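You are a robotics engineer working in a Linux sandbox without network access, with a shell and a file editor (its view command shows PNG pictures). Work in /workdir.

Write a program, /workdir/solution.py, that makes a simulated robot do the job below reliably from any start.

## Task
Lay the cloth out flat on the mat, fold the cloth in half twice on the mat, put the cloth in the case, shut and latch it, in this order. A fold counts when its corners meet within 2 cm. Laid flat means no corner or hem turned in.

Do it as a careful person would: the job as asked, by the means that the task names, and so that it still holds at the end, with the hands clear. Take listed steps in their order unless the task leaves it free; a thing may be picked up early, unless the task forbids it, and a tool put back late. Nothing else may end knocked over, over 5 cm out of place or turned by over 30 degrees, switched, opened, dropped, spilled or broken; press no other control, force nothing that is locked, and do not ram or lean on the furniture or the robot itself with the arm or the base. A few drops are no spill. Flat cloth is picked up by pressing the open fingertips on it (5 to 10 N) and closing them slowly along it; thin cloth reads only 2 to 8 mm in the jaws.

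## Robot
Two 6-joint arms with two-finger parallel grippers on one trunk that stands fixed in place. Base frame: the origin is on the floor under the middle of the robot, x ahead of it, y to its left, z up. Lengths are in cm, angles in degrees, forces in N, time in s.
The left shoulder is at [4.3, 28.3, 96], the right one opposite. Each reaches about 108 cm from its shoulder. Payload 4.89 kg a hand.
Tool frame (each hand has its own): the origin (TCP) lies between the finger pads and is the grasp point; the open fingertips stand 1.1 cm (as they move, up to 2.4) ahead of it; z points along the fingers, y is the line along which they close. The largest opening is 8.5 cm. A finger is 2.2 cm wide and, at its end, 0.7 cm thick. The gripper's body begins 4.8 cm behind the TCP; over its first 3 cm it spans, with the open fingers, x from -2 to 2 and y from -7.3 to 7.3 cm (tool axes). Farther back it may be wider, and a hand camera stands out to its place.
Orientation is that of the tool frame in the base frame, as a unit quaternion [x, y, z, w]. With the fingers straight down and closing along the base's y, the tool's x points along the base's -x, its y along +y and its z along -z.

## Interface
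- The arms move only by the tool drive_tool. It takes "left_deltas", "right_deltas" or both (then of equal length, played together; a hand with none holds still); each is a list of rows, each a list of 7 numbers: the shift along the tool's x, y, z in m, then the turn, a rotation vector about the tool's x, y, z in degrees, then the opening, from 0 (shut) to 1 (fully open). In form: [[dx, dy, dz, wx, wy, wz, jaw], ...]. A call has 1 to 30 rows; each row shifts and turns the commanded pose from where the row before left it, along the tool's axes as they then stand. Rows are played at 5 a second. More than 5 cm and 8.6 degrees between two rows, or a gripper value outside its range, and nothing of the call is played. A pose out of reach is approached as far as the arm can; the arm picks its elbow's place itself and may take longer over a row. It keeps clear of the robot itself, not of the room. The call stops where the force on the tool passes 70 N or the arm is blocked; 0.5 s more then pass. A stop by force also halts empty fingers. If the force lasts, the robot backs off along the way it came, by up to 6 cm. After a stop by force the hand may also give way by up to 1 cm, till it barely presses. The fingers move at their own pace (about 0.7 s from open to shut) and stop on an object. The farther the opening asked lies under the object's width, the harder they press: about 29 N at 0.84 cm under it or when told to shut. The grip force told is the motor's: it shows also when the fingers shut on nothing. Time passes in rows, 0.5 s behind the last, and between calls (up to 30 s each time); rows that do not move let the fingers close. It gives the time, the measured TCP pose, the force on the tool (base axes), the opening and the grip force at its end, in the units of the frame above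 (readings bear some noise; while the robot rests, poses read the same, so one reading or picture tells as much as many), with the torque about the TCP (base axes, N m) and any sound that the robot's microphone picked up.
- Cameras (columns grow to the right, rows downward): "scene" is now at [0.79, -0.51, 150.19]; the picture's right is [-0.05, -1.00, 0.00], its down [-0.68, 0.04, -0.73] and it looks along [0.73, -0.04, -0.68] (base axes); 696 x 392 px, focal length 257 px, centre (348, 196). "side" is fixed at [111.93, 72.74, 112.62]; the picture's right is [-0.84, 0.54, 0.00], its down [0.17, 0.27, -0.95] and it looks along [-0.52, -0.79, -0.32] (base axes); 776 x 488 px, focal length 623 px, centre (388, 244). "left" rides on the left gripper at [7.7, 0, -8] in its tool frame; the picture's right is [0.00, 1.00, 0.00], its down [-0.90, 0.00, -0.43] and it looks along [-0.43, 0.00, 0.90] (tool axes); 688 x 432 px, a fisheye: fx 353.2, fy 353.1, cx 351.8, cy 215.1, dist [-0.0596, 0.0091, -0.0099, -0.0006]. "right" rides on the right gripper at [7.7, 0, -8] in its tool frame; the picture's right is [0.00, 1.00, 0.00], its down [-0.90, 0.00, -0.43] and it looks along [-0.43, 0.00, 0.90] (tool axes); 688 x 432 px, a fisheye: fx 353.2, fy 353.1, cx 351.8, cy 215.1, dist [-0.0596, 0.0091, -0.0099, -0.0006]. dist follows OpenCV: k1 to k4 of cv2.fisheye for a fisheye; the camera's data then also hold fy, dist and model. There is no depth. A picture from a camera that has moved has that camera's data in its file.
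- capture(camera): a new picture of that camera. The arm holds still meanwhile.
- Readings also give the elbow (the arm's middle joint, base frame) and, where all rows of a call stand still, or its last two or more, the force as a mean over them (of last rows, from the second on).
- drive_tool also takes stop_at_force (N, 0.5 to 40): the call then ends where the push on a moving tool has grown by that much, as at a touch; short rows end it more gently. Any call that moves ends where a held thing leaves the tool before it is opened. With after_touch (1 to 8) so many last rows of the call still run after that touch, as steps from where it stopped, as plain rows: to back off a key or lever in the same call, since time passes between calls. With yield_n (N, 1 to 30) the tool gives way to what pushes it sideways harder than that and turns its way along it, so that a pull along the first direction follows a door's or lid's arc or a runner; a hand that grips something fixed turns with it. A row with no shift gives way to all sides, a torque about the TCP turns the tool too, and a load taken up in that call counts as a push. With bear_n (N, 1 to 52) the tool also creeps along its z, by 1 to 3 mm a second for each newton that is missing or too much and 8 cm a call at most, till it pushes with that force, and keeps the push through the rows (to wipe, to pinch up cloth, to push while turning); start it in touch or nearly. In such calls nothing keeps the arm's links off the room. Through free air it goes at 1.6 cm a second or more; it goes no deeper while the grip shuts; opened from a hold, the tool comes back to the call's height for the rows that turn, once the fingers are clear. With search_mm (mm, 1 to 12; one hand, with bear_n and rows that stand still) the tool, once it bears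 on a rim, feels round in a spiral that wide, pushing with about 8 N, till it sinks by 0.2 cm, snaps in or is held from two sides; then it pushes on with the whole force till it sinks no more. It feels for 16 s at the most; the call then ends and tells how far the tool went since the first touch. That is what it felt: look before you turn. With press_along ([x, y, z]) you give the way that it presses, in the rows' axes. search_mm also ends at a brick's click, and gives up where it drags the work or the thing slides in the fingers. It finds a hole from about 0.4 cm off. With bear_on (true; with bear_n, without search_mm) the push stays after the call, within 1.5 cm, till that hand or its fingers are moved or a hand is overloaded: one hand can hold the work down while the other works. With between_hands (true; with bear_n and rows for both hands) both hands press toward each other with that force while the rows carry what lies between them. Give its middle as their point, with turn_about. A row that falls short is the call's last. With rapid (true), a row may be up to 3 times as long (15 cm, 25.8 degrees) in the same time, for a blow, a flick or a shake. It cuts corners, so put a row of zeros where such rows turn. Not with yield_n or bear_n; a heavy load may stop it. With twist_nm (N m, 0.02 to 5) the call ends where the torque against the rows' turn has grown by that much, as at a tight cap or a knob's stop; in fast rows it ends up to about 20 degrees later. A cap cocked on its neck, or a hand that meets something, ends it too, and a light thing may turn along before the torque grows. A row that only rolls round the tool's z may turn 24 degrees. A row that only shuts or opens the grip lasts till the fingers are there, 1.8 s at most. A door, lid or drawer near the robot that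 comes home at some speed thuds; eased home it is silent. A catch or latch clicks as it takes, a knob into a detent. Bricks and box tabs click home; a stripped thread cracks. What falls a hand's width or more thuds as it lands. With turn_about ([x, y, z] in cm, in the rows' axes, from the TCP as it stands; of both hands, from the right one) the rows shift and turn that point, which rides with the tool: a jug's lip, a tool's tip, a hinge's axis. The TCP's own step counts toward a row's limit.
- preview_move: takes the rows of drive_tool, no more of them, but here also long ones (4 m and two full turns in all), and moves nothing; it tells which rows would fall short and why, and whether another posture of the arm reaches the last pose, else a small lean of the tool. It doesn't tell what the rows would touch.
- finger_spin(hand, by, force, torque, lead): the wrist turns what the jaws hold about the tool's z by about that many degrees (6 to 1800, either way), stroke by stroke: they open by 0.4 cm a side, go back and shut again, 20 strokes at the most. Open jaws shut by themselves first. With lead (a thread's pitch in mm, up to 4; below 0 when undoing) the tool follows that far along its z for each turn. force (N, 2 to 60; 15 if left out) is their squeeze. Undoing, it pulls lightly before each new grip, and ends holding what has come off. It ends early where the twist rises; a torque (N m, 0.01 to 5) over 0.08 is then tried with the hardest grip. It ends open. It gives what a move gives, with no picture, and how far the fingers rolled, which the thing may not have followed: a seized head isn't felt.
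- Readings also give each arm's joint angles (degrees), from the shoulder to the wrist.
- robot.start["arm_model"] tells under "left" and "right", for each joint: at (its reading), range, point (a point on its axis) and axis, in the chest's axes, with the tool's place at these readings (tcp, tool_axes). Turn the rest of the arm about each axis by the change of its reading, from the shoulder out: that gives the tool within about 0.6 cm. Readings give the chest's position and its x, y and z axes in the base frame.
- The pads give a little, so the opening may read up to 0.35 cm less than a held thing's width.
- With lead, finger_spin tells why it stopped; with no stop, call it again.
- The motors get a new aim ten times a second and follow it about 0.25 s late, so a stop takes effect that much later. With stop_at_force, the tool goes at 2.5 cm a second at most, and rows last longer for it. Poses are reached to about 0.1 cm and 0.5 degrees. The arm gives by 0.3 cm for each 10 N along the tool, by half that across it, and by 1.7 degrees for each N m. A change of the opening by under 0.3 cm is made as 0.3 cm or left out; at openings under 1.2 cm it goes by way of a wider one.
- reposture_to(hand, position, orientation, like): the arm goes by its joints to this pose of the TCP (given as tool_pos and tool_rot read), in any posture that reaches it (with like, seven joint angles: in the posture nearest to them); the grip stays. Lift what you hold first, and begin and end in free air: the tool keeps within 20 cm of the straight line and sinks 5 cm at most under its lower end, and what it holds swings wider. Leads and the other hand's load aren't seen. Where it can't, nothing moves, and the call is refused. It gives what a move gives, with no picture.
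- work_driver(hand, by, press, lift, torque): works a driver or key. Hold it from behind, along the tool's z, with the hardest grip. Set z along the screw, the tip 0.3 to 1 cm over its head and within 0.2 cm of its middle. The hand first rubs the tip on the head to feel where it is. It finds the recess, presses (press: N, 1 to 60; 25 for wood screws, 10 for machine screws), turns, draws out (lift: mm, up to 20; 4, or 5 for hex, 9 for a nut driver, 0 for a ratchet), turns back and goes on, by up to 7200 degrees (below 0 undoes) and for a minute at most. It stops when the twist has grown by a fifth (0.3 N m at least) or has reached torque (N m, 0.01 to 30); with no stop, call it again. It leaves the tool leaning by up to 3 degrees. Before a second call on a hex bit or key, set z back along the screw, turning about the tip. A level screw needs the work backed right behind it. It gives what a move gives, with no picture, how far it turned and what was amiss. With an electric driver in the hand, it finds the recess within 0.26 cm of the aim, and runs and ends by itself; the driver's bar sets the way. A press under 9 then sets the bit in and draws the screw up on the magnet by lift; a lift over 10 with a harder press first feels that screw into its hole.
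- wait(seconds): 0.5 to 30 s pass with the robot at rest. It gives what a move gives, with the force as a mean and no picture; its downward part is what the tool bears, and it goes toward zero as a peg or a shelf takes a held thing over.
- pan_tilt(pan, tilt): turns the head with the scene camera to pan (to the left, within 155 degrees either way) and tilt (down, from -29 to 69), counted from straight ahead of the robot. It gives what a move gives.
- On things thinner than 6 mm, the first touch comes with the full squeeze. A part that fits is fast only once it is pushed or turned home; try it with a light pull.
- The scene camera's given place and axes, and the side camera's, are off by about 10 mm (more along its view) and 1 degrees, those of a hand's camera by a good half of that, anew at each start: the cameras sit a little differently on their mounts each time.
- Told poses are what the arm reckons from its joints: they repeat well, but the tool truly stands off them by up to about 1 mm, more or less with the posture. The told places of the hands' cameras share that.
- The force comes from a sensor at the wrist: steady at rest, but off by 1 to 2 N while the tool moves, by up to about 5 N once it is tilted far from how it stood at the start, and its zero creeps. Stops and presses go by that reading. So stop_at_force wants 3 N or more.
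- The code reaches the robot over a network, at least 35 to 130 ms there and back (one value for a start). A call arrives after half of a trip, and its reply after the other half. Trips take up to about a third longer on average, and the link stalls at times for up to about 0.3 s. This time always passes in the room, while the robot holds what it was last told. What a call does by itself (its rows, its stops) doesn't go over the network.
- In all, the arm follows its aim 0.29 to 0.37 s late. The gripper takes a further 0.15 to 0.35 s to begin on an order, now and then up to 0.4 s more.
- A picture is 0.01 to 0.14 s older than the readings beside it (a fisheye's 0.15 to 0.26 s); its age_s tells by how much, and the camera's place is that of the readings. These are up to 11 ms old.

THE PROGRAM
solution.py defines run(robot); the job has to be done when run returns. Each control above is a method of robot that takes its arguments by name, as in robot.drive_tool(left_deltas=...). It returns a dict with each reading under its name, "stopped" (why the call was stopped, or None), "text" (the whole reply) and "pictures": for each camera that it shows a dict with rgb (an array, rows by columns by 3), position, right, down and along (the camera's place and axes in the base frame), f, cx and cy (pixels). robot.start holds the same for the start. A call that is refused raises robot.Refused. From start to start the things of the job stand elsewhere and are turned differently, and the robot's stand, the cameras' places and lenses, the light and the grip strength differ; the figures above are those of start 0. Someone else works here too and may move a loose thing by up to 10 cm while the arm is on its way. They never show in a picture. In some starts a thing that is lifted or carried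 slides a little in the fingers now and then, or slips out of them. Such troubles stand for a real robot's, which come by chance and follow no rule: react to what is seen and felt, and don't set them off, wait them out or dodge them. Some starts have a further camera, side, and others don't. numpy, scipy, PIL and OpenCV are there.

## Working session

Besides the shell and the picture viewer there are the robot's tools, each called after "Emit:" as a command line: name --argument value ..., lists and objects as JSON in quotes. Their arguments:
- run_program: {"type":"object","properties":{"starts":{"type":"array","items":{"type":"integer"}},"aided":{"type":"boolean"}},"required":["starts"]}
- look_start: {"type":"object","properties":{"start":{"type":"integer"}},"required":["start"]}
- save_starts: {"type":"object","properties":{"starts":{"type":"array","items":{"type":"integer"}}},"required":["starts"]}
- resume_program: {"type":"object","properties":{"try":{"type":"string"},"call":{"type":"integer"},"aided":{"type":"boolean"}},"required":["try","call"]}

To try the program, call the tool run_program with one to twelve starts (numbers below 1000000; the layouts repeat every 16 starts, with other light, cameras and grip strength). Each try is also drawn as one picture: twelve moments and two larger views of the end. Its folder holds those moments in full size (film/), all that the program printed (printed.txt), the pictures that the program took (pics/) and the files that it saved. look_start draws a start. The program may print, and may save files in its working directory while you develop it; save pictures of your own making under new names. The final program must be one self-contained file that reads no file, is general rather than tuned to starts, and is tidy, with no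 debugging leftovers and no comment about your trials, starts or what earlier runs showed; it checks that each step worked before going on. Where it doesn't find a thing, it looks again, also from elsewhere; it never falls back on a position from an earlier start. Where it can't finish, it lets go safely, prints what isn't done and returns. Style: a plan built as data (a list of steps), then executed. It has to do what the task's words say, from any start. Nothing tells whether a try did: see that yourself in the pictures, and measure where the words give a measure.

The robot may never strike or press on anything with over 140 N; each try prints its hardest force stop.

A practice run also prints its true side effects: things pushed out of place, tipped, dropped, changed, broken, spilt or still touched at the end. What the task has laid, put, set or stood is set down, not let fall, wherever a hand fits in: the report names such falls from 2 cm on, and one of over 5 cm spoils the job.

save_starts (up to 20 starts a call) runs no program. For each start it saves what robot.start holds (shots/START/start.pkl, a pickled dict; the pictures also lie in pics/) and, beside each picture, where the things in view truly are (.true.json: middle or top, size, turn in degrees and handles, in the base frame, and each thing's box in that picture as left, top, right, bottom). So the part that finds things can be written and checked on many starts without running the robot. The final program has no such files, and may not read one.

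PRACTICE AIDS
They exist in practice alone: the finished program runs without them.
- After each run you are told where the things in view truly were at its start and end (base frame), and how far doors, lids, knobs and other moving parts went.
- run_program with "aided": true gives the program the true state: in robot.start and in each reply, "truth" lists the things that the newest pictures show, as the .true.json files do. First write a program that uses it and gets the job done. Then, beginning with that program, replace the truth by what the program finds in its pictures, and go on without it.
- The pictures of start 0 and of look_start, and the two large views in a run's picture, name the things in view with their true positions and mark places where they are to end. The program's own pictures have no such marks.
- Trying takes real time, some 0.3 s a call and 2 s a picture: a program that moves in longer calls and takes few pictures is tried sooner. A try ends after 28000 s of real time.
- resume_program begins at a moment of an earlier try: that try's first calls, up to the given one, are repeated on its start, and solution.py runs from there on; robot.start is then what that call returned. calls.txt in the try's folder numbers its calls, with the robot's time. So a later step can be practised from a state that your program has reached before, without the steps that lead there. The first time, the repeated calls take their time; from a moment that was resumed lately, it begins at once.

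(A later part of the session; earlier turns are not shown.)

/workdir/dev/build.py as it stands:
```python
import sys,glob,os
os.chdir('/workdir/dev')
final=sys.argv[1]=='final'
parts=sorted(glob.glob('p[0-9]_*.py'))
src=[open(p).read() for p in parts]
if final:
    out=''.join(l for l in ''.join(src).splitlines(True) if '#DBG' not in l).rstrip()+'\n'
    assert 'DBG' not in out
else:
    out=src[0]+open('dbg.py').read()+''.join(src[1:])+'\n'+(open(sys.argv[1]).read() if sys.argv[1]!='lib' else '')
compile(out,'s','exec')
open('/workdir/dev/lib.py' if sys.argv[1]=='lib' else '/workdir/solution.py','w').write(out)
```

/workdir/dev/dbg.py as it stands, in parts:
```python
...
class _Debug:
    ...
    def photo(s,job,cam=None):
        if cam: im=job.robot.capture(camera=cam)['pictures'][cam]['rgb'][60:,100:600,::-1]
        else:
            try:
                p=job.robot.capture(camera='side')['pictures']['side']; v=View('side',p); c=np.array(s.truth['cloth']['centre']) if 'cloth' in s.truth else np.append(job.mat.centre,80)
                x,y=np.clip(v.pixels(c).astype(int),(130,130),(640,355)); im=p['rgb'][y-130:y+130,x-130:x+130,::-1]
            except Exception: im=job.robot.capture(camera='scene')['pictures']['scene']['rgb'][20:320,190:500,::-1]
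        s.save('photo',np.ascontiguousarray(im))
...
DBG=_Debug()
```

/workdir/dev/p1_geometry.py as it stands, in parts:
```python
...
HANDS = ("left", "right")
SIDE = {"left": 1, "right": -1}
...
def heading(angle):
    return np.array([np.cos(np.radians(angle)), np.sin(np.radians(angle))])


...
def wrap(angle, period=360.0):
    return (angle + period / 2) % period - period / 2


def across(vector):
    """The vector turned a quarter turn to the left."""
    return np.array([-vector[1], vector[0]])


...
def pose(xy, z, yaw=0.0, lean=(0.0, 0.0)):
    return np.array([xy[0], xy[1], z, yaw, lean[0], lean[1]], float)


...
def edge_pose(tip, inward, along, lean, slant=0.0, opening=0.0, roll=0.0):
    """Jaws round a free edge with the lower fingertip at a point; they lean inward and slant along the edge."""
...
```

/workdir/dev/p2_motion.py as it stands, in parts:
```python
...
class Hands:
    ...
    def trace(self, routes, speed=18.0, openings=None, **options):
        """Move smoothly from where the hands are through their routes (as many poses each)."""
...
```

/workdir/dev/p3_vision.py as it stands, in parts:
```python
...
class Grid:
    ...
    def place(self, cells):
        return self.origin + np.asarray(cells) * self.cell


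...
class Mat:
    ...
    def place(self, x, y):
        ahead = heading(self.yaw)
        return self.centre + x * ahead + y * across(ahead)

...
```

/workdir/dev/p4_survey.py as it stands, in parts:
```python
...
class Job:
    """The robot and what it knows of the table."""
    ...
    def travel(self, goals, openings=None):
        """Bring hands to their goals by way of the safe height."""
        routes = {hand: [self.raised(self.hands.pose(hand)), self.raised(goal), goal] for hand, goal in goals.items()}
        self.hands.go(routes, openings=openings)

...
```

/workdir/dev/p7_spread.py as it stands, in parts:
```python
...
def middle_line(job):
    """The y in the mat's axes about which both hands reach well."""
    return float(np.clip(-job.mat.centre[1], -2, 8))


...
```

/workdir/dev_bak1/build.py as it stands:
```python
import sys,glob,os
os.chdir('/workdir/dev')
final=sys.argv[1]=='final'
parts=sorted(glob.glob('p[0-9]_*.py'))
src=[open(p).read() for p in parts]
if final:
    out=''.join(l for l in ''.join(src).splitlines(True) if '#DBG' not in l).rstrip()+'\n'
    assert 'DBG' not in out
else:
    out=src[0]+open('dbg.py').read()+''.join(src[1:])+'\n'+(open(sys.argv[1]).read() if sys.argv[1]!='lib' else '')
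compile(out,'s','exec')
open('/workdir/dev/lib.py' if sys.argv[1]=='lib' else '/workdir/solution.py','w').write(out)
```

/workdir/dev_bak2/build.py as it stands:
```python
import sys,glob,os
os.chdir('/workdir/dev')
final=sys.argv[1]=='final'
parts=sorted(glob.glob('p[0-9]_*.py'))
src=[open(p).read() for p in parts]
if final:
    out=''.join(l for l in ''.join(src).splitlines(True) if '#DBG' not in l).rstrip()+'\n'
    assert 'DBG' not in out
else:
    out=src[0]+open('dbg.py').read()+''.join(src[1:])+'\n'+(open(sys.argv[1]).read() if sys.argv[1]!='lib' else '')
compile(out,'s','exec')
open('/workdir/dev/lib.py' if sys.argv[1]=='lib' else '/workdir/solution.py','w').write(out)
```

View /tmp/m.png

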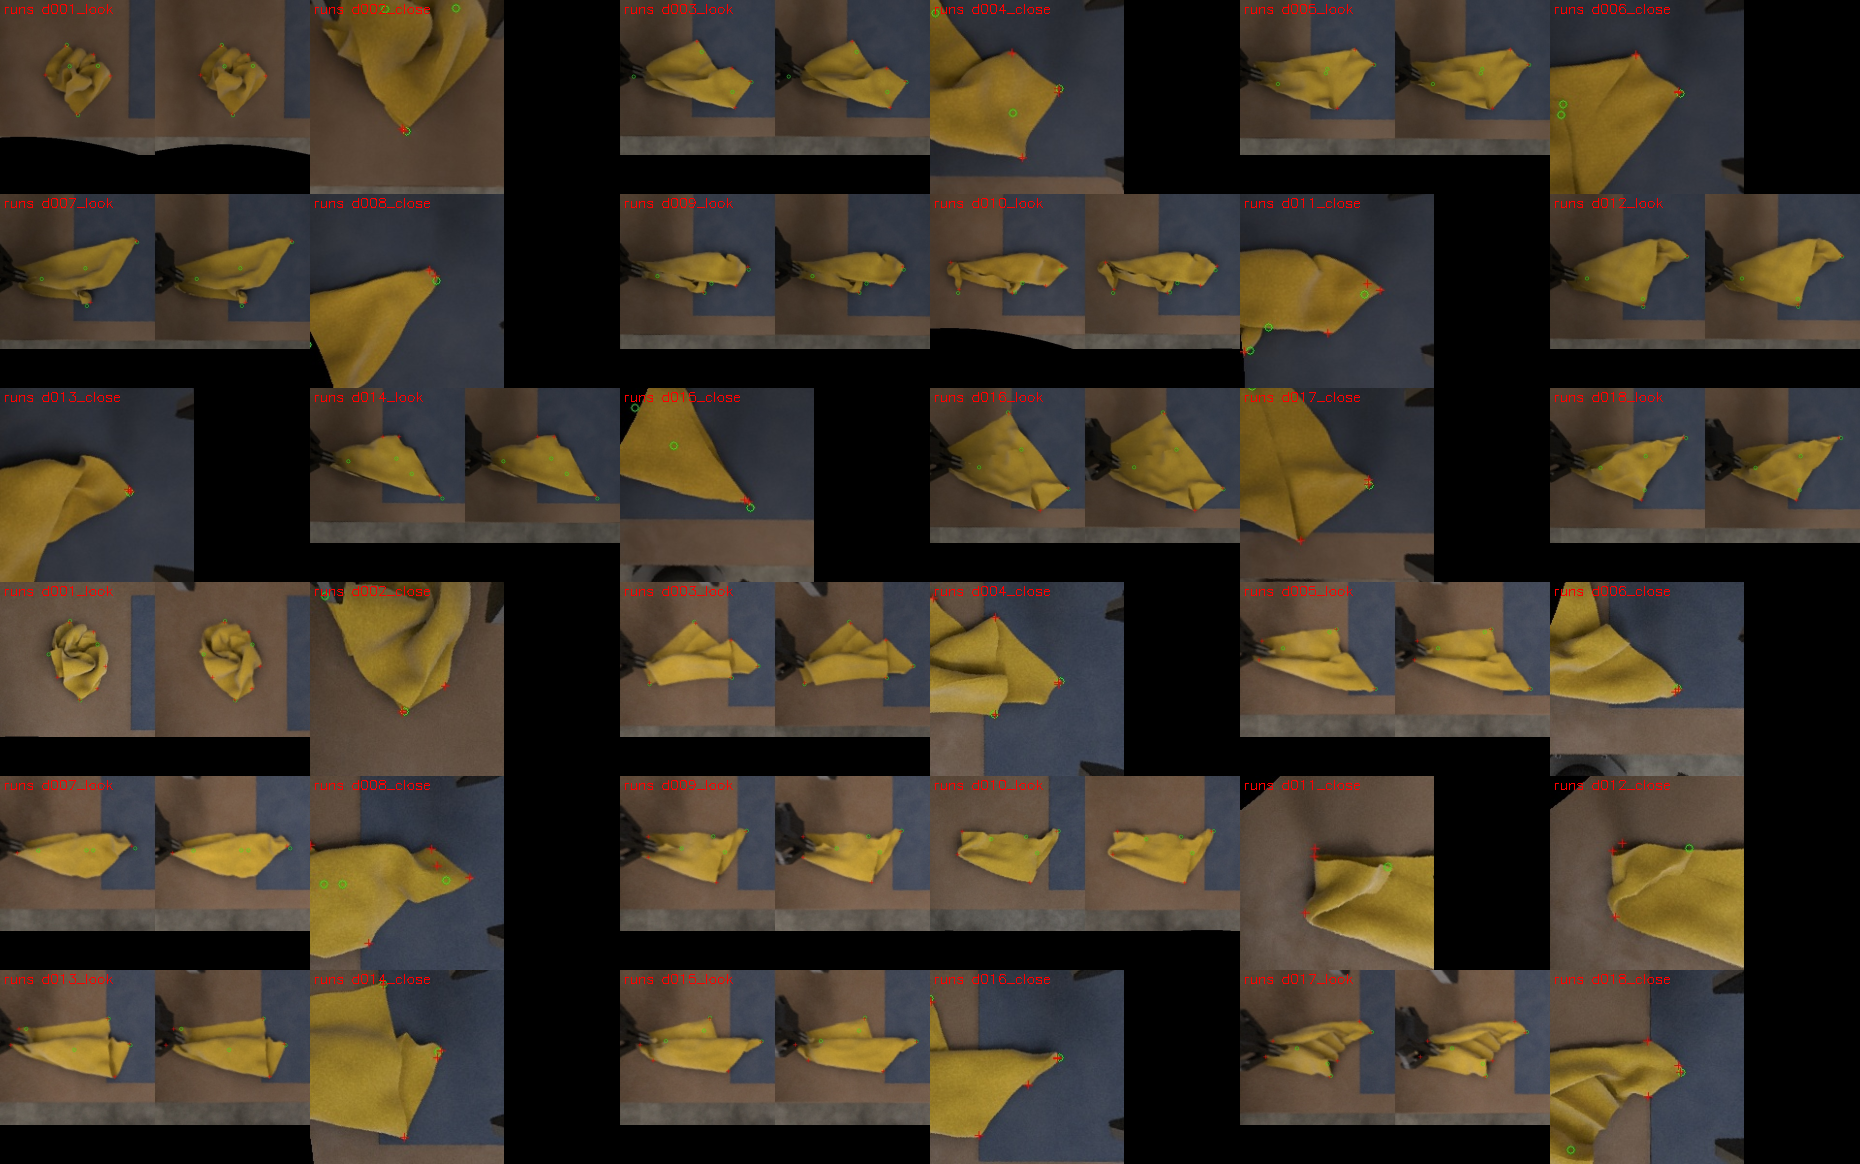

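```bash
cd /workdir && for s in 52 58; do grep -B7 -A6 -m1 "TROUBLE" runs/077_start$s/log.txt | cut -c1-330; echo; done; grep -h -B2 STRETCHED runs/077_start{59,63,53,61}/log.txt | cut -c1-250
```

```text
[56 107s]   drive {'stop_at_force': 5.0} l [ 50.   47.  109.1  -0.1   0.    0. ] w8.51 F[ 0.6 -0.3  0. ] | r [  78.   -19.2   77.  -108.6    0.     0. ] w3.04 F[0.  0.4 1.2]  
[57 109s]   drive  l [ 50.   47.  109.1  -0.1   0.    0. ] w8.51 F[ 0.4 -0.   0. ] | r [  77.9  -19.2   77.  -108.4    0.     0. ] w0.28 F[-0.7  0.7  1.3]  
[58 110s]   drive  l [ 50.   47.  109.1  -0.1   0.    0. ] w8.51 F[ 0.3 -0.2 -0.2] | r [  78.   -19.2   77.8 -108.6   -0.7    0.5] w0.32 F[ 0.7  0.7 -5.7]  
[59 114s]   drive  l [ 50.   47.  109.1  -0.1   0.    0. ] w8.51 F[0.4 0.  0.3] | r [ 67.2 -46.1  78.4 -89.4   0.8  -0.2] w0.32 F[1.7 5.8 3.4]  
[60 116s]   drive  l [ 50.   47.1 109.2  -0.1   0.1  -0.1] w8.51 F[0.3 0.  0.3] | r [ 67.2 -46.1  78.4 -89.4   0.7  -0.2] w0.32 F[-2.6  9.8 34.9]  
[61 118s]   drive  l [ 50.   47.  109.1  -0.1   0.    0. ] w8.51 F[ 0.3 -0.1  0.2] | r [ 67.1 -46.2  78.4 -89.    0.5  -0.3] w2.99 F[0.7 0.6 1. ]  
[62 122s]   drive  l [ 50.   47.  109.2  -0.1   0.    0. ] w8.51 F[ 0.5  0.  -0.1] | r [ 68.7 -32.7 116.5 -26.    2.9  -1.6] w8.51 F[0.3 0.  0.4]  
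[62 122s] TROUBLE the right hand did not get through (fell short)
[63 125s]   drive  l [ 50.   47.  109.1  -0.1   0.    0. ] w8.51 F[ 0.4 -0.1  0.3] | r [ 50.  -47.1 109.1   0.1   0.1  -0.2] w8.51 F[0.8 1.  0.9]  
[63 125s] STEP make room on the mat
[64 128s]   drive  l [ 50.   47.  109.1  -0.1   0.    0. ] w8.51 F[0.3 0.  0. ] | r [ 68.2 -32.4 118.2 -25.    3.3  -1.7] w8.51 F[-0.5  1.   0.3]  
[66 128s]   view right 15
[67 131s]   drive  l [ 50.   47.  109.1  -0.1   0.    0. ] w8.51 F[ 0.5 -0.2  0. ] | r [ 67.9 -55.3 118.1  19.9   4.    1.5] w8.51 F[-0.1  1.3  1.2]  
[69 131s]   view right 16

[56 109s]   drive {'stop_at_force': 5.0} l [ 50.1  47.  109.1   0.1   0.2   0. ] w8.51 F[ 0.7  0.8 -0.4] | r [ 92.6 -34.3  77.2  49.2   0.2  -0.1] w3.00 F[-0.3  0.2  0.5]  
[57 110s]   drive  l [ 50.1  47.  109.1   0.1   0.2   0. ] w8.51 F[ 0.6  0.9 -0.5] | r [ 92.6 -34.2  77.2  49.3   0.1   0. ] w0.27 F[-0.8  1.2  0.2]  
[58 112s]   drive  l [ 50.1  47.  109.1   0.1   0.1   0. ] w8.51 F[ 0.7  0.9 -0.7] | r [ 92.7 -34.4  77.8  49.1   0.5  -0.9] w0.27 F[-0.1  0.2 -5.7]  
[59 117s]   drive  l [ 50.1  47.  109.1   0.1   0.2   0. ] w8.51 F[ 0.4  1.3 -0.2] | r [ 71.9 -50.9  78.3 -88.9  -0.2   0.6] w0.30 F[2.4 1.6 4.4]  
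[60 118s]   drive  l [ 50.   47.1 109.1   0.1   0.2   0. ] w8.51 F[ 0.6  1.4 -0.3] | r [ 71.9 -50.9  78.3 -89.6  -0.    0.5] w0.34 F[-2.9  1.2 30. ]  
[61 121s]   drive  l [ 50.1  47.  109.1   0.1   0.2   0. ] w8.51 F[ 0.6  0.2 -0.2] | r [ 71.9 -50.9  78.3 -89.   -0.    0.5] w3.00 F[0.6 0.4 0.1]  
[62 125s]   drive  l [ 50.1  47.  109.1   0.1   0.2   0. ] w8.51 F[0.7 0.2 0. ] | r [ 73.7 -37.1 116.8 -27.1   3.1  -2.2] w8.47 F[-0.3  0.   0.1]  
[62 125s] TROUBLE the right hand did not get through (fell short)
[63 128s]   drive  l [ 50.1  47.  109.1   0.1   0.1   0. ] w8.51 F[ 1.1  0.  -0.3] | r [ 50.  -47.  109.1  -0.3   0.3   0.1] w8.47 F[-0.1  0.3  0. ]  
[63 128s] STEP make room on the mat
[64 131s]   drive  l [ 50.1  47.  109.1   0.1   0.2   0. ] w8.51 F[ 0.8  0.2 -0.3] | r [ 73.  -37.1 118.1 -24.8   3.3  -1.5] w8.47 F[-0.7 -0.2  0. ]  
[66 131s]   view right 15
[67 134s]   drive  l [ 50.1  47.  109.1   0.1   0.2   0. ] w8.51 F[ 1.1  0.8 -0.1] | r [ 72.8 -60.1 118.2  20.2   3.7   1.4] w8.47 F[-0.3  0.6 -0.2]  
[69 134s]   view right 16

[101 201s]   drive  l [ 61.1  13.5  98.4 -89.9   0.2   0. ] w0.20 F[-0.6 -0.1 -0.2] | r [ 61.1 -17.7  98.2  90.2   0.2   0.1] w0.23 F[0.3 0.  0.2]  
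[102 203s]   drive {'stop_at_force': 3.0} l [ 61.1  15.4  98.4 -89.9   0.   -0.2] w0.20 F[-0.5 -3.1  0.2] | r [ 61.1 -19.6  98.2  90.3   0.2   0.2] w0.23 F[ 0.3  2.8 -0.1]  
[102 203s] STRETCHED 34.9 0.2 0.23
--
[130 262s]   drive  l [ 61.2   7.4 101.3 -89.4  -0.6  -0. ] w0.20 F[-0.3 -5.1 -0.3] | r [ 61.2 -11.6 101.2  90.2   0.   -0.2] w0.23 F[ 0.1  4.7 -0.1]  
[131 264s]   drive {'stop_at_force': 3.0} l [ 61.1   7.9 101.3 -89.4  -0.5  -0. ] w0.20 F[-0.4 -0.9 -0.1] | r [ 61.2 -12.1 101.2  90.3   0.   -0.2] w0.23 F[0.  0.8 0. ] stopped in row 4 (right hand): the force on the tool changed by as much as was as
[131 264s] STRETCHED 20.0 0.2 0.23
--
[194 406s]   drive  l [ 61.1  13.6  98.4 -89.8   0.    0. ] w0.16 F[-0.3  0.1  0.1] | r [ 61.1 -17.8  98.2  90.6   0.1   0.1] w0.20 F[ 0.2  0.3 -0.2]  
[195 408s]   drive {'stop_at_force': 3.0} l [ 61.1  15.4  98.4 -89.8   0.   -0.2] w0.16 F[-0.6 -2.6  0.1] | r [ 61.2 -19.6  98.2  90.6   0.1   0.2] w0.20 F[0.  2.3 0.3]  
[195 408s] STRETCHED 35.0 0.16 0.2
--
[236 507s]   drive  l [ 61.1  12.9  98.4 -89.7  -0.1  -0.2] w0.29 F[ 0.   0.1 -0.6] | r [ 61.2 -16.9  98.4  90.4  -0.1  -0.1] w0.29 F[ 0.3  0.7 -0.3]  
[237 509s]   drive {'stop_at_force': 3.0} l [ 61.2  14.6  98.4 -89.7  -0.2  -0.3] w0.29 F[-0.6 -2.7 -0.4] | r [ 61.2 -18.6  98.4  90.4  -0.2  -0. ] w0.29 F[0.2 2.5 0.1] stopped in row 6 (left hand): the force on the tool changed by as much as was ask
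[237 509s] STRETCHED 33.2 0.29 0.29
--
[278 599s]   drive  l [ 61.1  12.6  98.3 -89.9  -0.2  -0.2] w0.29 F[-0.3 -0.3 -0.2] | r [ 61.  -16.6  98.3  89.8   0.4  -0.4] w0.20 F[0.2 0.2 0.3]  
[279 601s]   drive {'stop_at_force': 3.0} l [ 61.1  14.3  98.3 -89.9  -0.2  -0.3] w0.29 F[-0.8 -3.2 -0.5] | r [ 61.  -18.2  98.3  89.9   0.4  -0.2] w0.20 F[0.1 2.3 0.1] stopped in row 7 (left hand): the force on the tool changed by as much as was ask
[279 601s] STRETCHED 32.6 0.29 0.2
--
[307 672s]   drive  l [ 61.2   7.3 101.2 -89.8  -0.2   0.1] w0.16 F[-0.6 -0.8 -0.6] | r [ 61.2 -11.6 101.2  90.2  -0.2  -0. ] w0.20 F[ 0.2 -0.1  0.2]  
[308 674s]   drive {'stop_at_force': 3.0} l [ 61.2   8.  101.3 -89.9  -0.3  -0. ] w0.16 F[-0.6 -2.2 -0.7] | r [ 61.3 -12.2 101.2  90.3  -0.1   0.2] w0.20 F[0.2 2.1 0.6] stopped in row 5 (right hand): the force on the tool changed by as much as was as
[308 674s] STRETCHED 20.3 0.16 0.2
--
[167 350s]   drive  l [ 61.   12.4  98.2 -90.    0.   -0.2] w0.21 F[0.1 0.4 0.3] | r [ 61.3 -16.6  98.3  90.4  -0.1   0.1] w1.31 F[0.1 0.4 0.8]  
[168 352s]   drive {'stop_at_force': 3.0} l [ 61.   14.4  98.2 -90.    0.   -0.3] w0.21 F[ 0.1 -1.9  0.3] | r [ 61.3 -18.5  98.3  90.5  -0.1   0.2] w1.31 F[-0.4  2.2  0.7]  
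[168 352s] STRETCHED 33.0 0.21 1.31
--
[186 392s]   drive  l [ 61.1   6.9 101.1 -89.5   0.1  -0.1] w0.16 F[0.2 0.6 0.3] | r [ 61.2 -11.4 101.1  90.5  -0.1   0.1] w1.31 F[0.3 0.1 0.3]  
[187 395s]   drive {'stop_at_force': 3.0} l [ 61.   10.  101.1 -89.5   0.1  -0.1] w0.16 F[-0.9 -0.3  0.5] | r [ 61.2 -14.5 101.1  90.5  -0.1   0.1] w1.31 F[-0.4  0.1  0.4] stopped in row 9 (right hand): the force on the tool changed by as much as was
[187 395s] STRETCHED 24.5 0.16 1.31
--
[158 338s]   drive  l [ 66.   11.8  98.3 -89.7  -0.2  -0. ] w0.24 F[ 0.9  0.5 -0.4] | r [ 66.2 -12.1  98.2  90.5   0.2   0.1] w0.20 F[0.7 1.7 0.2]  
[159 340s]   drive {'stop_at_force': 3.0} l [ 66.   13.7  98.2 -89.7  -0.1  -0.1] w0.24 F[-0.7 -0.9 -0.6] | r [ 66.2 -14.   98.2  90.6   0.1   0.1] w0.20 F[-1.1  1.9 -0.6]  
[159 340s] STRETCHED 27.8 0.24 0.2
--
[207 453s]   drive  l [ 66.2  10.3 101.2 -89.4  -0.3  -0. ] w0.16 F[0.7 0.5 0.1] | r [ 66.2 -10.5 101.1  90.2   0.1  -0.1] w0.20 F[0.1 0.  0.5]  
[208 455s]   drive {'stop_at_force': 3.0} l [ 66.1  12.3 101.2 -89.4  -0.4  -0.1] w0.16 F[ 0.3 -1.7 -0.1] | r [ 66.1 -12.6 101.1  90.2   0.2   0. ] w0.20 F[-0.1  3.1  0.9] stopped in row 7 (right hand): the force on the tool changed by as much as was
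[208 455s] STRETCHED 24.8 0.16 0.2
--
[132 277s]   drive  l [ 61.   14.9  98.2 -90.2   0.    0.2] w0.19 F[-0.5 -0.1 -0.2] | r [ 60.9 -14.9  98.3  90.   -0.1   0.1] w0.19 F[-0.4  0.3  0. ]  
[133 279s]   drive {'stop_at_force': 3.0} l [ 60.9  16.8  98.2 -90.2   0.    0.2] w0.19 F[-0.2 -1.9 -0.4] | r [ 60.9 -16.8  98.3  89.8   0.1   0.2] w0.19 F[-0.3  1.6  0.2]  
[133 279s] STRETCHED 33.6 0.19 0.19
--
[151 320s]   drive  l [ 60.8   9.9 101.1 -90.4   0.2  -0.1] w0.19 F[ 0.8 -3.8 -0.1] | r [ 60.9  -9.9 101.3  90.4  -0.1  -0.2] w0.19 F[-0.1  3.4 -0.3]  
[152 322s]   drive {'stop_at_force': 3.0} l [ 60.8  10.3 101.1 -90.4   0.1  -0.2] w0.19 F[-0.4 -4.1  0.5] | r [ 60.8 -10.2 101.3  90.4  -0.2  -0.1] w0.19 F[ 0.2  3.3 -0.1] stopped in row 4 (right hand): the force on the tool changed by as much as was
[152 322s] STRETCHED 20.5 0.19 0.19
--
[305 625s]   drive  l [ 61.   14.4  98.3 -89.8  -0.    0.2] w0.15 F[-0.2 -0.4 -0.2] | r [ 61.  -14.4  98.2  89.8   0.    0. ] w0.19 F[-0.7  0.2  0.3]  
[306 627s]   drive {'stop_at_force': 3.0} l [ 61.   16.2  98.3 -89.8   0.    0. ] w0.15 F[-0.5 -3.  -1.1] | r [ 61.  -16.1  98.2  89.8   0.    0.2] w0.19 F[-0.5  1.4 -0.1] stopped in row 6 (left hand): the force on the tool changed by as much as was 
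[306 627s] STRETCHED 32.3 0.15 0.19
--
[324 668s]   drive  l [ 60.9  10.3 101.2 -89.6  -0.4   0.1] w0.19 F[-0.3 -1.1 -0.7] | r [ 61.  -10.2 101.   89.9   0.2  -0.2] w0.19 F[-0.8 -0.1  0.2]  
[325 670s]   drive {'stop_at_force': 3.0} l [ 60.9  10.5 101.2 -89.6  -0.4   0.1] w0.19 F[-0.4 -2.2 -0.7] | r [ 61.  -10.4 101.   89.9   0.2  -0.2] w0.19 F[-1.   0.9  0.4] stopped in row 4 (right hand): the force on the tool changed by as much as was
[325 670s] STRETCHED 21.0 0.19 0.19
```

```bash
cd /workdir/dev && cat > e46.py <<'EOF'


def run(robot):
    job=Job(DBG.wrap(robot)); hands=job.hands
    t=DBG.truth['mat']['top']; job.mat=mat=Mat(np.array(t[:2]),0.,np.array([35.,35.]),t[2]); job.brink=-22.85
    ahead=heading(0)
    for y0 in (0,middle_line(job)+2):
        def route(*stations):
            return {h:[edge_pose(np.append(mat.place(job.brink-back,y0+SIDE[h]*11.3),mat.z+height),ahead,-SIDE[h]*across(ahead),lean,0,op) for back,height,lean,op in stations] for h in HANDS}
        job.travel({h:pose(mat.place(job.brink-4,y0+SIDE[h]*11.3),mat.z+10,-90*SIDE[h]) for h in HANDS},dict.fromkeys(HANDS,6.))
        for st in ((8,2,60,6),(7,-4,100,6),(6,-6,115,6),(5,-6,130,6),(0.9,-0.8,130,6),(0.9,-0.2,85,6),(3,8,30,6)):
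            r=route(st); s=hands.trace(r,14)
            print(y0,st,s,[np.round(hands.pose(h)-r[h][0],1) for h in HANDS],[np.round(hands.reading[h+'_joint angles']) for h in HANDS],[l[:150] for l in hands.reading['text'].splitlines() if 'short' in l])
            if st[2]==130: DBG.photo(job)
EOF
python3 build.py e46.py
```

```text
(no output)
```

Emit:
run_program --starts '[48,55,58,60]' --aided true

```text
start 48: the program ran to its end; ended at 30 s after 20 calls; force stops 0; side effects: none; picture: runs/078_start48/film.png
truly, at the start (base frame, cm): cloth middle [77.1, 34.0, 75.6], its own corners [[87.3, 34.7, 74.1], [80.0, 28.3, 74.1], [67.6, 35.0, 74.1], [73.2, 43.3, 74.1]], 30% lying open; mat top [81.0, 0.0, 74.2], turned -90.0 degrees; case latch middle [84.8, -30.5, 78.4], turned to 75.0 degrees (shut 0.0, open 75.0)
truly, at the end (base frame, cm): cloth middle [77.1, 34.0, 75.6], its own corners [[87.3, 34.7, 74.1], [80.0, 28.3, 74.1], [67.6, 35.0, 74.1], [73.2, 43.3, 74.1]], 30% lying open; mat top [81.0, 0.0, 74.2], turned -90.0 degrees; case top [83.3, -41.7, 74.4], turned 172.0 degrees; case latch middle [84.8, -30.5, 78.4], turned to 75.0 degrees (shut 0.0, open 75.0); case middle [83.4, -41.3, 76.9], turned 172.0 degrees
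truly, parts that move: case latch turns from 0 (shut) to 75 (open) degrees: 75 at the start, 75 to 75 on the way, 75 at the end
array([ 34.,  64.,   0., 126., 259., 122., -78.])] ['right hand out of reach, approached as far as the arm can: row 2 (row 2: the arm would meet the other arm; short by 0.9 cm and 2.0 degrees)']
0 (3, 8, 30, 6) None [array([-0. , -0. ,  0.1, -0.1,  0.3, -0.3]), array([-0.1,  0.1,  0. ,  0.2, -0. ,  0.4])] [array([ 23.,  25.,   0., 123., 176., 101., -70.]), array([ 23.,  24.,   0., 123., 176., 101., -70.])] []
2.0 (8, 2, 60, 6) None [array([-0. ,  0. , -0. ,  0. , -0.1, -0.2]), array([-0. ,  0. , -0. , -0.2,  0.1, -0.3])] [array([ 30.,  52.,   0., 135., 243., 115., -74.]), array([ 35.,  51.,   0., 131., 236., 120., -70.])] []
2.0 (7, -4, 100, 6) None [array([  0.7,  -0. ,   3.8,  -0.1, -29.5,  -0.2]), array([  0.6,  -0.1,   3.4,   0. , -26.9,  -0.3])] [array([ 32.,  64.,   0., 130., 261., 120., -78.]), array([ 38.,  65.,   0., 124., 258., 126., -77.])] ['left hand out of reach, approached as far as the arm can: row 3 (row 3: the arm would meet the other arm; short by 0.5 cm and 3.0 degrees)']
2.0 (6, -6, 115, 6) stopped in row 1 (left hand): the arm was blocked (arm near the other arm); the commanded pose is now the measured one [array([  0.5,  -0. ,   5.9,   0. , -44.4,  -0.1]), array([  0.4,  -0.1,   5.5,   0. , -41.8,  -0.3])] [array([ 32.,  64.,   0., 130., 261., 120., -78.]), array([ 38.,  65.,   0., 124., 258., 126., -77.])] []
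2.0 (5, -6, 130, 6) stopped in row 2 (left hand): the arm was blocked (arm near the other arm); the commanded pose is now the measured one [array([  0.2,  -0. ,   6.2,  -0.1, -59.5,  -0.2]), array([  0.2,  -0.1,   5.8,   0. , -56.8,  -0.3])] [array([ 32.,  64.,   0., 130., 261., 120., -78.]), array([ 38.,  65.,   0., 124., 258., 126., -77.])] []
2.0 (0.9, -0.8, 130, 6) stopped in row 2 (left hand): the arm was blocked (arm near the other arm); the commanded pose is now the measured one [array([ -3.9,  -0. ,   1. ,   0. , -59.3,  -0.2]), array([ -3.9,  -0.1,   0.6,   0. , -56.6,  -0.3])] [array([ 32.,  64.,   0., 130., 261., 120., -78.]), array([ 38.,  65.,   0., 124., 258., 126., -78.])] []
2.0 (0.9, -0.2, 85, 6) None [array([-0. ,  0. ,  0. ,  0. ,  0.1,  0. ]), array([ 0. , -0. ,  0. ,  0. ,  0. , -0.3])] [array([ 28.,  74.,   0., 115., 273., 118., -87.]), array([ 33.,  73.,   0., 110., 268., 123., -87.])] []
2.0 (3, 8, 30, 6) None [array([ 0. ,  0. , -0. ,  0. , -0.1,  0.1]), array([-0. , -0. , -0. ,  0. ,  0.1,  0.2])] [array([ 20.,  24.,   0., 125., 177., 100., -72.]), array([ 25.,  26.,   0., 121., 174., 102., -68.])] []

start 55: the program ran to its end; ended at 31 s after 20 calls; force stops 0; side effects: none; picture: runs/078_start55/film.png
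truly, at the start (base frame, cm): cloth middle [82.1, 11.6, 75.6], its own corners [[91.9, 13.5, 74.1], [85.8, 6.4, 74.1], [71.3, 10.8, 74.1], [83.2, 19.0, 76.7]], 27% lying open; mat top [81.0, -20.0, 74.2], turned -90.0 degrees; case top [74.4, -42.7, 74.5], turned -4.0 degrees; case lid middle [75.3, -29.7, 89.0], turned to 112.0 degrees (shut 0.0, open 112.0); case middle [74.4, -43.2, 77.0], turned -4.0 degrees; case latch middle [73.7, -54.0, 78.4], turned to 75.0 degrees (shut 0.0, open 75.0)
truly, at the end (base frame, cm): cloth middle [82.1, 11.6, 75.6], its own corners [[91.9, 13.5, 74.1], [85.8, 6.4, 74.1], [71.3, 10.8, 74.1], [83.2, 19.0, 76.7]], 27% lying open; mat top [81.0, -20.0, 74.2], turned -90.0 degrees; case top [74.4, -42.7, 74.5], turned -4.0 degrees; case lid middle [75.3, -29.7, 89.0], turned to 112.0 degrees (shut 0.0, open 112.0); case middle [74.4, -43.2, 77.0], turned -4.0 degrees; case latch middle [73.7, -54.0, 78.4], turned to 75.0 degrees (shut 0.0, open 75.0)
truly, parts that move: case lid turns from 0 (shut) to 112 (open) degrees: 112 at the start, 112 to 112 on the way, 112 at the end; case latch turns from 0 (shut) to 75 (open) degrees: 75 at the start, 75 to 75 on the way, 75 at the end
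-0. ,  0. ,  0. , -0.1,  0.1])] [array([ 41.,  37.,   0.,  98., 159., 109., -53.]), array([ -4.,  17.,   0., 138., 184.,  88., -94.])] []
10.0 (8, 2, 60, 6) None [array([-0. ,  0. , -0. , -0.4, -0.2, -0.1]), array([0.1, 0. , 0.1, 0. , 0.2, 0.1])] [array([ 44.,  51.,   0., 121., 223., 127., -65.]), array([ 16.,  54.,   0., 143., 256., 104., -82.])] []
10.0 (7, -4, 100, 6) None [array([  0.7,  -0. ,   3.5,   0.2, -26.9,   0.3]), array([  0.7,   0.1,   4. ,   0.2, -30.9,  -0.2])] [array([ 46.,  64.,   0., 114., 244., 134., -73.]), array([ 18.,  66.,   0., 138., 273., 107., -84.])] ['right hand out of reach, approached as far as the arm can: row 3 (row 3: joint 4 at its end (1 is at the shoulder); short by 0.7 cm and 4.0 degrees)']
10.0 (6, -6, 115, 6) None [array([  0.4,  -0. ,   5.3,   0. , -39.7,   0.3]), array([  0.6,   0.1,   6.1,   0.2, -45.9,  -0.2])] [array([ 47.,  66.,   0., 112., 248., 135., -75.]), array([ 18.,  66.,   0., 138., 272., 107., -84.])] ['right hand out of reach, approached as far as the arm can: row 1 (row 1: joint 4 at its end (1 is at the shoulder); short by 0.4 cm and 2.0 degrees)']
10.0 (5, -6, 130, 6) None [array([  0.1,   0. ,   5.3,   0.1, -52.5,   0.3]), array([  0.4,   0.2,   6.3,  -0.2, -60.3,  -0.8])] [array([ 47.,  68.,   0., 111., 251., 136., -77.]), array([ 19.,  66.,   0., 137., 272., 108., -84.])] ['right hand out of reach, approached as far as the arm can: row 1 (row 1: joint 4 at its end (1 is at the shoulder); short by 0.3 cm and 2.0 degrees)']
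10.0 (0.9, -0.8, 130, 6) None [array([ -3.5,   0.1,   0.1,   0. , -46.4,   0.2]), array([ -3.5,   0.4,   1.1,  -0.5, -59.7,  -0.6])] [array([ 47.,  73.,   0., 106., 259., 137., -83.]), array([ 19.,  67.,   0., 137., 273., 108., -83.])] ['right hand out of reach, approached as far as the arm can: row 2 (row 2: joint 4 at its end (1 is at the shoulder); short by 0.3 cm and 4.0 degrees)']
10.0 (0.9, -0.2, 85, 6) None [array([-3.9, -0. , -0.4,  0. , -0.9, -0.1]), array([ -5. ,   0.5,   0.3,  -0.8, -13.5,  -1.4])] [array([ 45.,  73.,   0., 104., 259., 135., -84.]), array([ 19.,  67.,   0., 135., 272., 109., -84.])] ['right hand out of reach, approached as far as the arm can: row 2 (row 2: joint 4 at its end (1 is at the shoulder); short by 1.2 cm and 4.0 degrees)']
10.0 (3, 8, 30, 6) None [array([ 0. , -0. , -0.1,  0. ,  0.1,  0.4]), array([-0.1, -0. ,  0. ,  0. ,  0.3,  0. ])] [array([ 33.,  30.,   0., 112., 168., 106., -61.]), array([ 10.,  20.,   0., 132., 182.,  95., -81.])] []

start 58: the program ran to its end; ended at 34 s after 20 calls; force stops 0; side effects: none; picture: runs/078_start58/film.png
truly, at the start (base frame, cm): cloth middle [83.7, 31.1, 75.6], its own corners [[92.5, 33.9, 74.1], [86.7, 26.6, 74.1], [75.5, 31.5, 74.1], [88.8, 34.6, 78.2]], 25% lying open; mat top [86.0, -5.0, 74.2], turned -90.0 degrees; case top [84.8, -29.1, 74.5], turned -41.0 degrees; case latch middle [77.4, -37.7, 78.4], turned to 75.0 degrees (shut 0.0, open 75.0); case lid middle [93.4, -19.3, 88.9], turned to 112.0 degrees (shut 0.0, open 112.0); case middle [84.5, -29.5, 77.0], turned -41.0 degrees
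truly, at the end (base frame, cm): cloth middle [83.7, 31.1, 75.6], its own corners [[92.5, 33.9, 74.1], [86.7, 26.6, 74.1], [75.5, 31.5, 74.1], [88.8, 34.6, 78.2]], 25% lying open; mat top [86.0, -5.0, 74.2], turned -90.0 degrees; case top [84.8, -29.1, 74.5], turned -41.0 degrees; case middle [84.5, -29.5, 77.0], turned -41.0 degrees; case latch middle [77.4, -37.7, 78.4], turned to 75.0 degrees (shut 0.0, open 75.0); case lid middle [93.4, -19.3, 88.9], turned to 112.0 degrees (shut 0.0, open 112.0)
truly, parts that move: case latch turns from 0 (shut) to 75 (open) degrees: 75 at the start, 75 to 75 on the way, 75 at the end; case lid turns from 0 (shut) to 112 (open) degrees: 112 at the start, 112 to 112 on the way, 112 at the end
 31.,   0., 111., 169., 103., -67.]), array([ 15.,  26.,   0., 121., 176.,  97., -77.])] []
7.0 (8, 2, 60, 6) None [array([0. , 0.1, 0.1, 0.1, 0.2, 0.1]), array([ 0. , -0. ,  0. ,  0.1, -0. ,  0.1])] [array([ 26.,  51.,   0., 130., 239., 112., -76.]), array([ 31.,  51.,   0., 126., 233., 116., -73.])] []
7.0 (7, -4, 100, 6) None [array([  0.4,   0. ,   2.3,   0. , -17.1,  -0.2]), array([  0.4,  -0. ,   2.2,   0.3, -16.8,   0.1])] [array([ 29.,  74.,   0., 116., 273., 118., -86.]), array([ 34.,  74.,   0., 112., 268., 124., -86.])] ['left hand out of reach, approached as far as the arm can: row 5 (row 5: the arm would meet the other arm; short by 0.7 cm and 4.0 degrees)', 'right hand out of reach, approached as far as the arm can: row 5 (row 5: the arm would meet the other arm; short by 0.6 cm and 3.0 degrees)']
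7.0 (6, -6, 115, 6) None [array([  0.3,  -0.1,   4.3,   0. , -31.6,  -0.1]), array([  0.2,  -0. ,   4. ,   0.3, -29.8,   0.2])] [array([ 29.,  75.,   0., 116., 273., 119., -86.]), array([ 34.,  76.,   0., 110., 270., 124., -87.])] ['left hand out of reach, approached as far as the arm can: row 1 (row 1: joint 4 at its end (1 is at the shoulder); short by 0.3 cm and 2.0 degrees)']
7.0 (5, -6, 130, 6) stopped in row 1 (left hand): the arm was blocked (arm near the other arm); the commanded pose is now the measured one [array([  0.1,  -0.1,   4.6,   0. , -46.6,  -0.1]), array([ -0.1,  -0. ,   4.3,   0.3, -44.8,   0.2])] [array([ 29.,  75.,   0., 116., 273., 119., -86.]), array([ 34.,  76.,   0., 110., 270., 124., -87.])] ['left hand out of reach, approached as far as the arm can: row 1 (row 1: joint 4 at its end (1 is at the shoulder); short by 0.3 cm and 2.0 degrees)']
7.0 (0.9, -0.8, 130, 6) stopped in row 1 (left hand): the arm was blocked (arm near the other arm); the commanded pose is now the measured one [array([ -4. ,  -0.1,  -0.6,   0. , -46.6,  -0.1]), array([ -4.2,  -0. ,  -0.9,   0.3, -44.8,   0.2])] [array([ 29.,  75.,   0., 116., 273., 119., -86.]), array([ 34.,  76.,   0., 110., 270., 124., -87.])] []
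7.0 (0.9, -0.2, 85, 6) None [array([-0. , -0. ,  0. ,  0.2, -0.2,  0.2]), array([-0. ,  0. ,  0.1,  0.3,  0.2,  0.2])] [array([ 25.,  73.,   0., 110., 267., 115., -88.]), array([ 30.,  73.,   0., 106., 263., 119., -88.])] []
7.0 (3, 8, 30, 6) None [array([-0.1, -0. , -0. , -0.2,  0.2,  0.1]), array([ 0. , -0. , -0.1, -0.3, -0.3, -0.1])] [array([ 19.,  27.,   0., 118., 175.,  99., -74.]), array([ 22.,  29.,   0., 114., 171., 101., -70.])] []

start 60: the program ran to its end; ended at 32 s after 20 calls; force stops 0; side effects: none; picture: runs/078_start60/film.png
truly, at the start (base frame, cm): cloth middle [78.6, 44.6, 75.5], its own corners [[86.8, 51.6, 74.1], [85.9, 42.9, 74.1], [70.4, 36.5, 74.1], [73.7, 42.1, 76.8]], 34% lying open; mat top [81.0, 10.0, 74.2], turned -90.0 degrees; case top [74.2, -32.3, 74.4], turned 1.0 degrees; case lid middle [74.1, -19.1, 88.7], turned to 112.0 degrees (shut 0.0, open 112.0); case middle [74.2, -32.7, 76.9], turned 1.0 degrees; case latch middle [74.3, -43.6, 78.4], turned to 75.0 degrees (shut 0.0, open 75.0)
truly, at the end (base frame, cm): cloth middle [78.6, 44.6, 75.5], its own corners [[86.8, 51.6, 74.1], [85.9, 42.9, 74.1], [70.4, 36.5, 74.1], [73.7, 42.1, 76.8]], 34% lying open; mat top [81.0, 10.0, 74.2], turned -90.0 degrees; case top [74.2, -32.3, 74.4], turned 1.0 degrees; case lid middle [74.1, -19.1, 88.7], turned to 112.0 degrees (shut 0.0, open 112.0); case middle [74.2, -32.7, 76.9], turned 1.0 degrees
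truly, parts that move: case lid turns from 0 (shut) to 112 (open) degrees: 112 at the start, 112 to 112 on the way, 112 at the end; case latch turns from 0 (shut) to 75 (open) degrees: 75 at the start, 75 to 75 on the way, 75 at the end
-0. , -0. ,  0. , -0.1,  0.3,  0.1])] [array([ 10.,  20.,   0., 132., 182.,  95., -81.]), array([ 33.,  30.,   0., 112., 168., 106., -61.])] []
0.0 (8, 2, 60, 6) None [array([ 0. ,  0. ,  0. , -0.1, -0. ,  0. ]), array([-0.1,  0.1,  0. , -0.1, -0.1,  0.1])] [array([ 16.,  54.,   0., 143., 256., 104., -82.]), array([ 44.,  51.,   0., 121., 223., 127., -64.])] []
0.0 (7, -4, 100, 6) None [array([  0.8,   0. ,   3.9,  -0.1, -31. ,   0. ]), array([  0.7,   0. ,   3.5,   0.2, -26.9,   0.1])] [array([ 18.,  66.,   0., 138., 273., 106., -84.]), array([ 46.,  64.,   0., 114., 244., 134., -73.])] ['left hand out of reach, approached as far as the arm can: row 3 (row 3: joint 4 at its end (1 is at the shoulder); short by 0.8 cm and 4.0 degrees)']
0.0 (6, -6, 115, 6) None [array([  0.6,  -0.1,   6. ,  -0.1, -45.4,   0. ]), array([  0.4,   0. ,   5.2,   0.3, -39.7,   0. ])] [array([ 18.,  67.,   0., 138., 273., 107., -84.]), array([ 47.,  66.,   0., 112., 248., 135., -75.])] ['left hand out of reach, approached as far as the arm can: row 1 (row 1: joint 4 at its end (1 is at the shoulder); short by 0.4 cm and 2.0 degrees)']
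0.0 (5, -6, 130, 6) None [array([  0.5,  -0.2,   6.3,   0.4, -60.4,   0.7]), array([  0.1,   0. ,   5.3,   0.2, -52.6,   0.1])] [array([ 18.,  66.,   0., 138., 272., 108., -83.]), array([ 47.,  68.,   0., 111., 251., 135., -77.])] ['left hand out of reach, approached as far as the arm can: row 1 (row 1: joint 4 at its end (1 is at the shoulder); short by 0.3 cm and 2.0 degrees)']
0.0 (0.9, -0.8, 130, 6) None [array([ -3.4,  -0.4,   1.1,   0.4, -59.6,   0.7]), array([ -3.5,  -0. ,   0.1,  -0.3, -46.4,  -0.5])] [array([ 19.,  67.,   0., 137., 273., 108., -84.]), array([ 47.,  73.,   0., 106., 259., 137., -83.])] ['left hand out of reach, approached as far as the arm can: row 2 (row 2: joint 4 at its end (1 is at the shoulder); short by 0.3 cm and 4.0 degrees)']
0.0 (0.9, -0.2, 85, 6) None [array([ -5. ,  -0.5,   0.3,   0.8, -13.6,   1.4]), array([-3.8, -0. , -0.5,  0. , -0.8,  0.2])] [array([ 19.,  67.,   0., 135., 272., 109., -84.]), array([ 45.,  73.,   0., 104., 259., 134., -84.])] ['left hand out of reach, approached as far as the arm can: row 2 (row 2: joint 4 at its end (1 is at the shoulder); short by 1.2 cm and 4.0 degrees)']
0.0 (3, 8, 30, 6) None [array([-0.1, -0. ,  0.1,  0.1,  0.3, -0.1]), array([-0.1, -0. ,  0.1,  0. , -0. , -0.3])] [array([ 10.,  20.,   0., 132., 182.,  95., -81.]), array([ 33.,  30.,   0., 112., 167., 106., -61.])] []
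```

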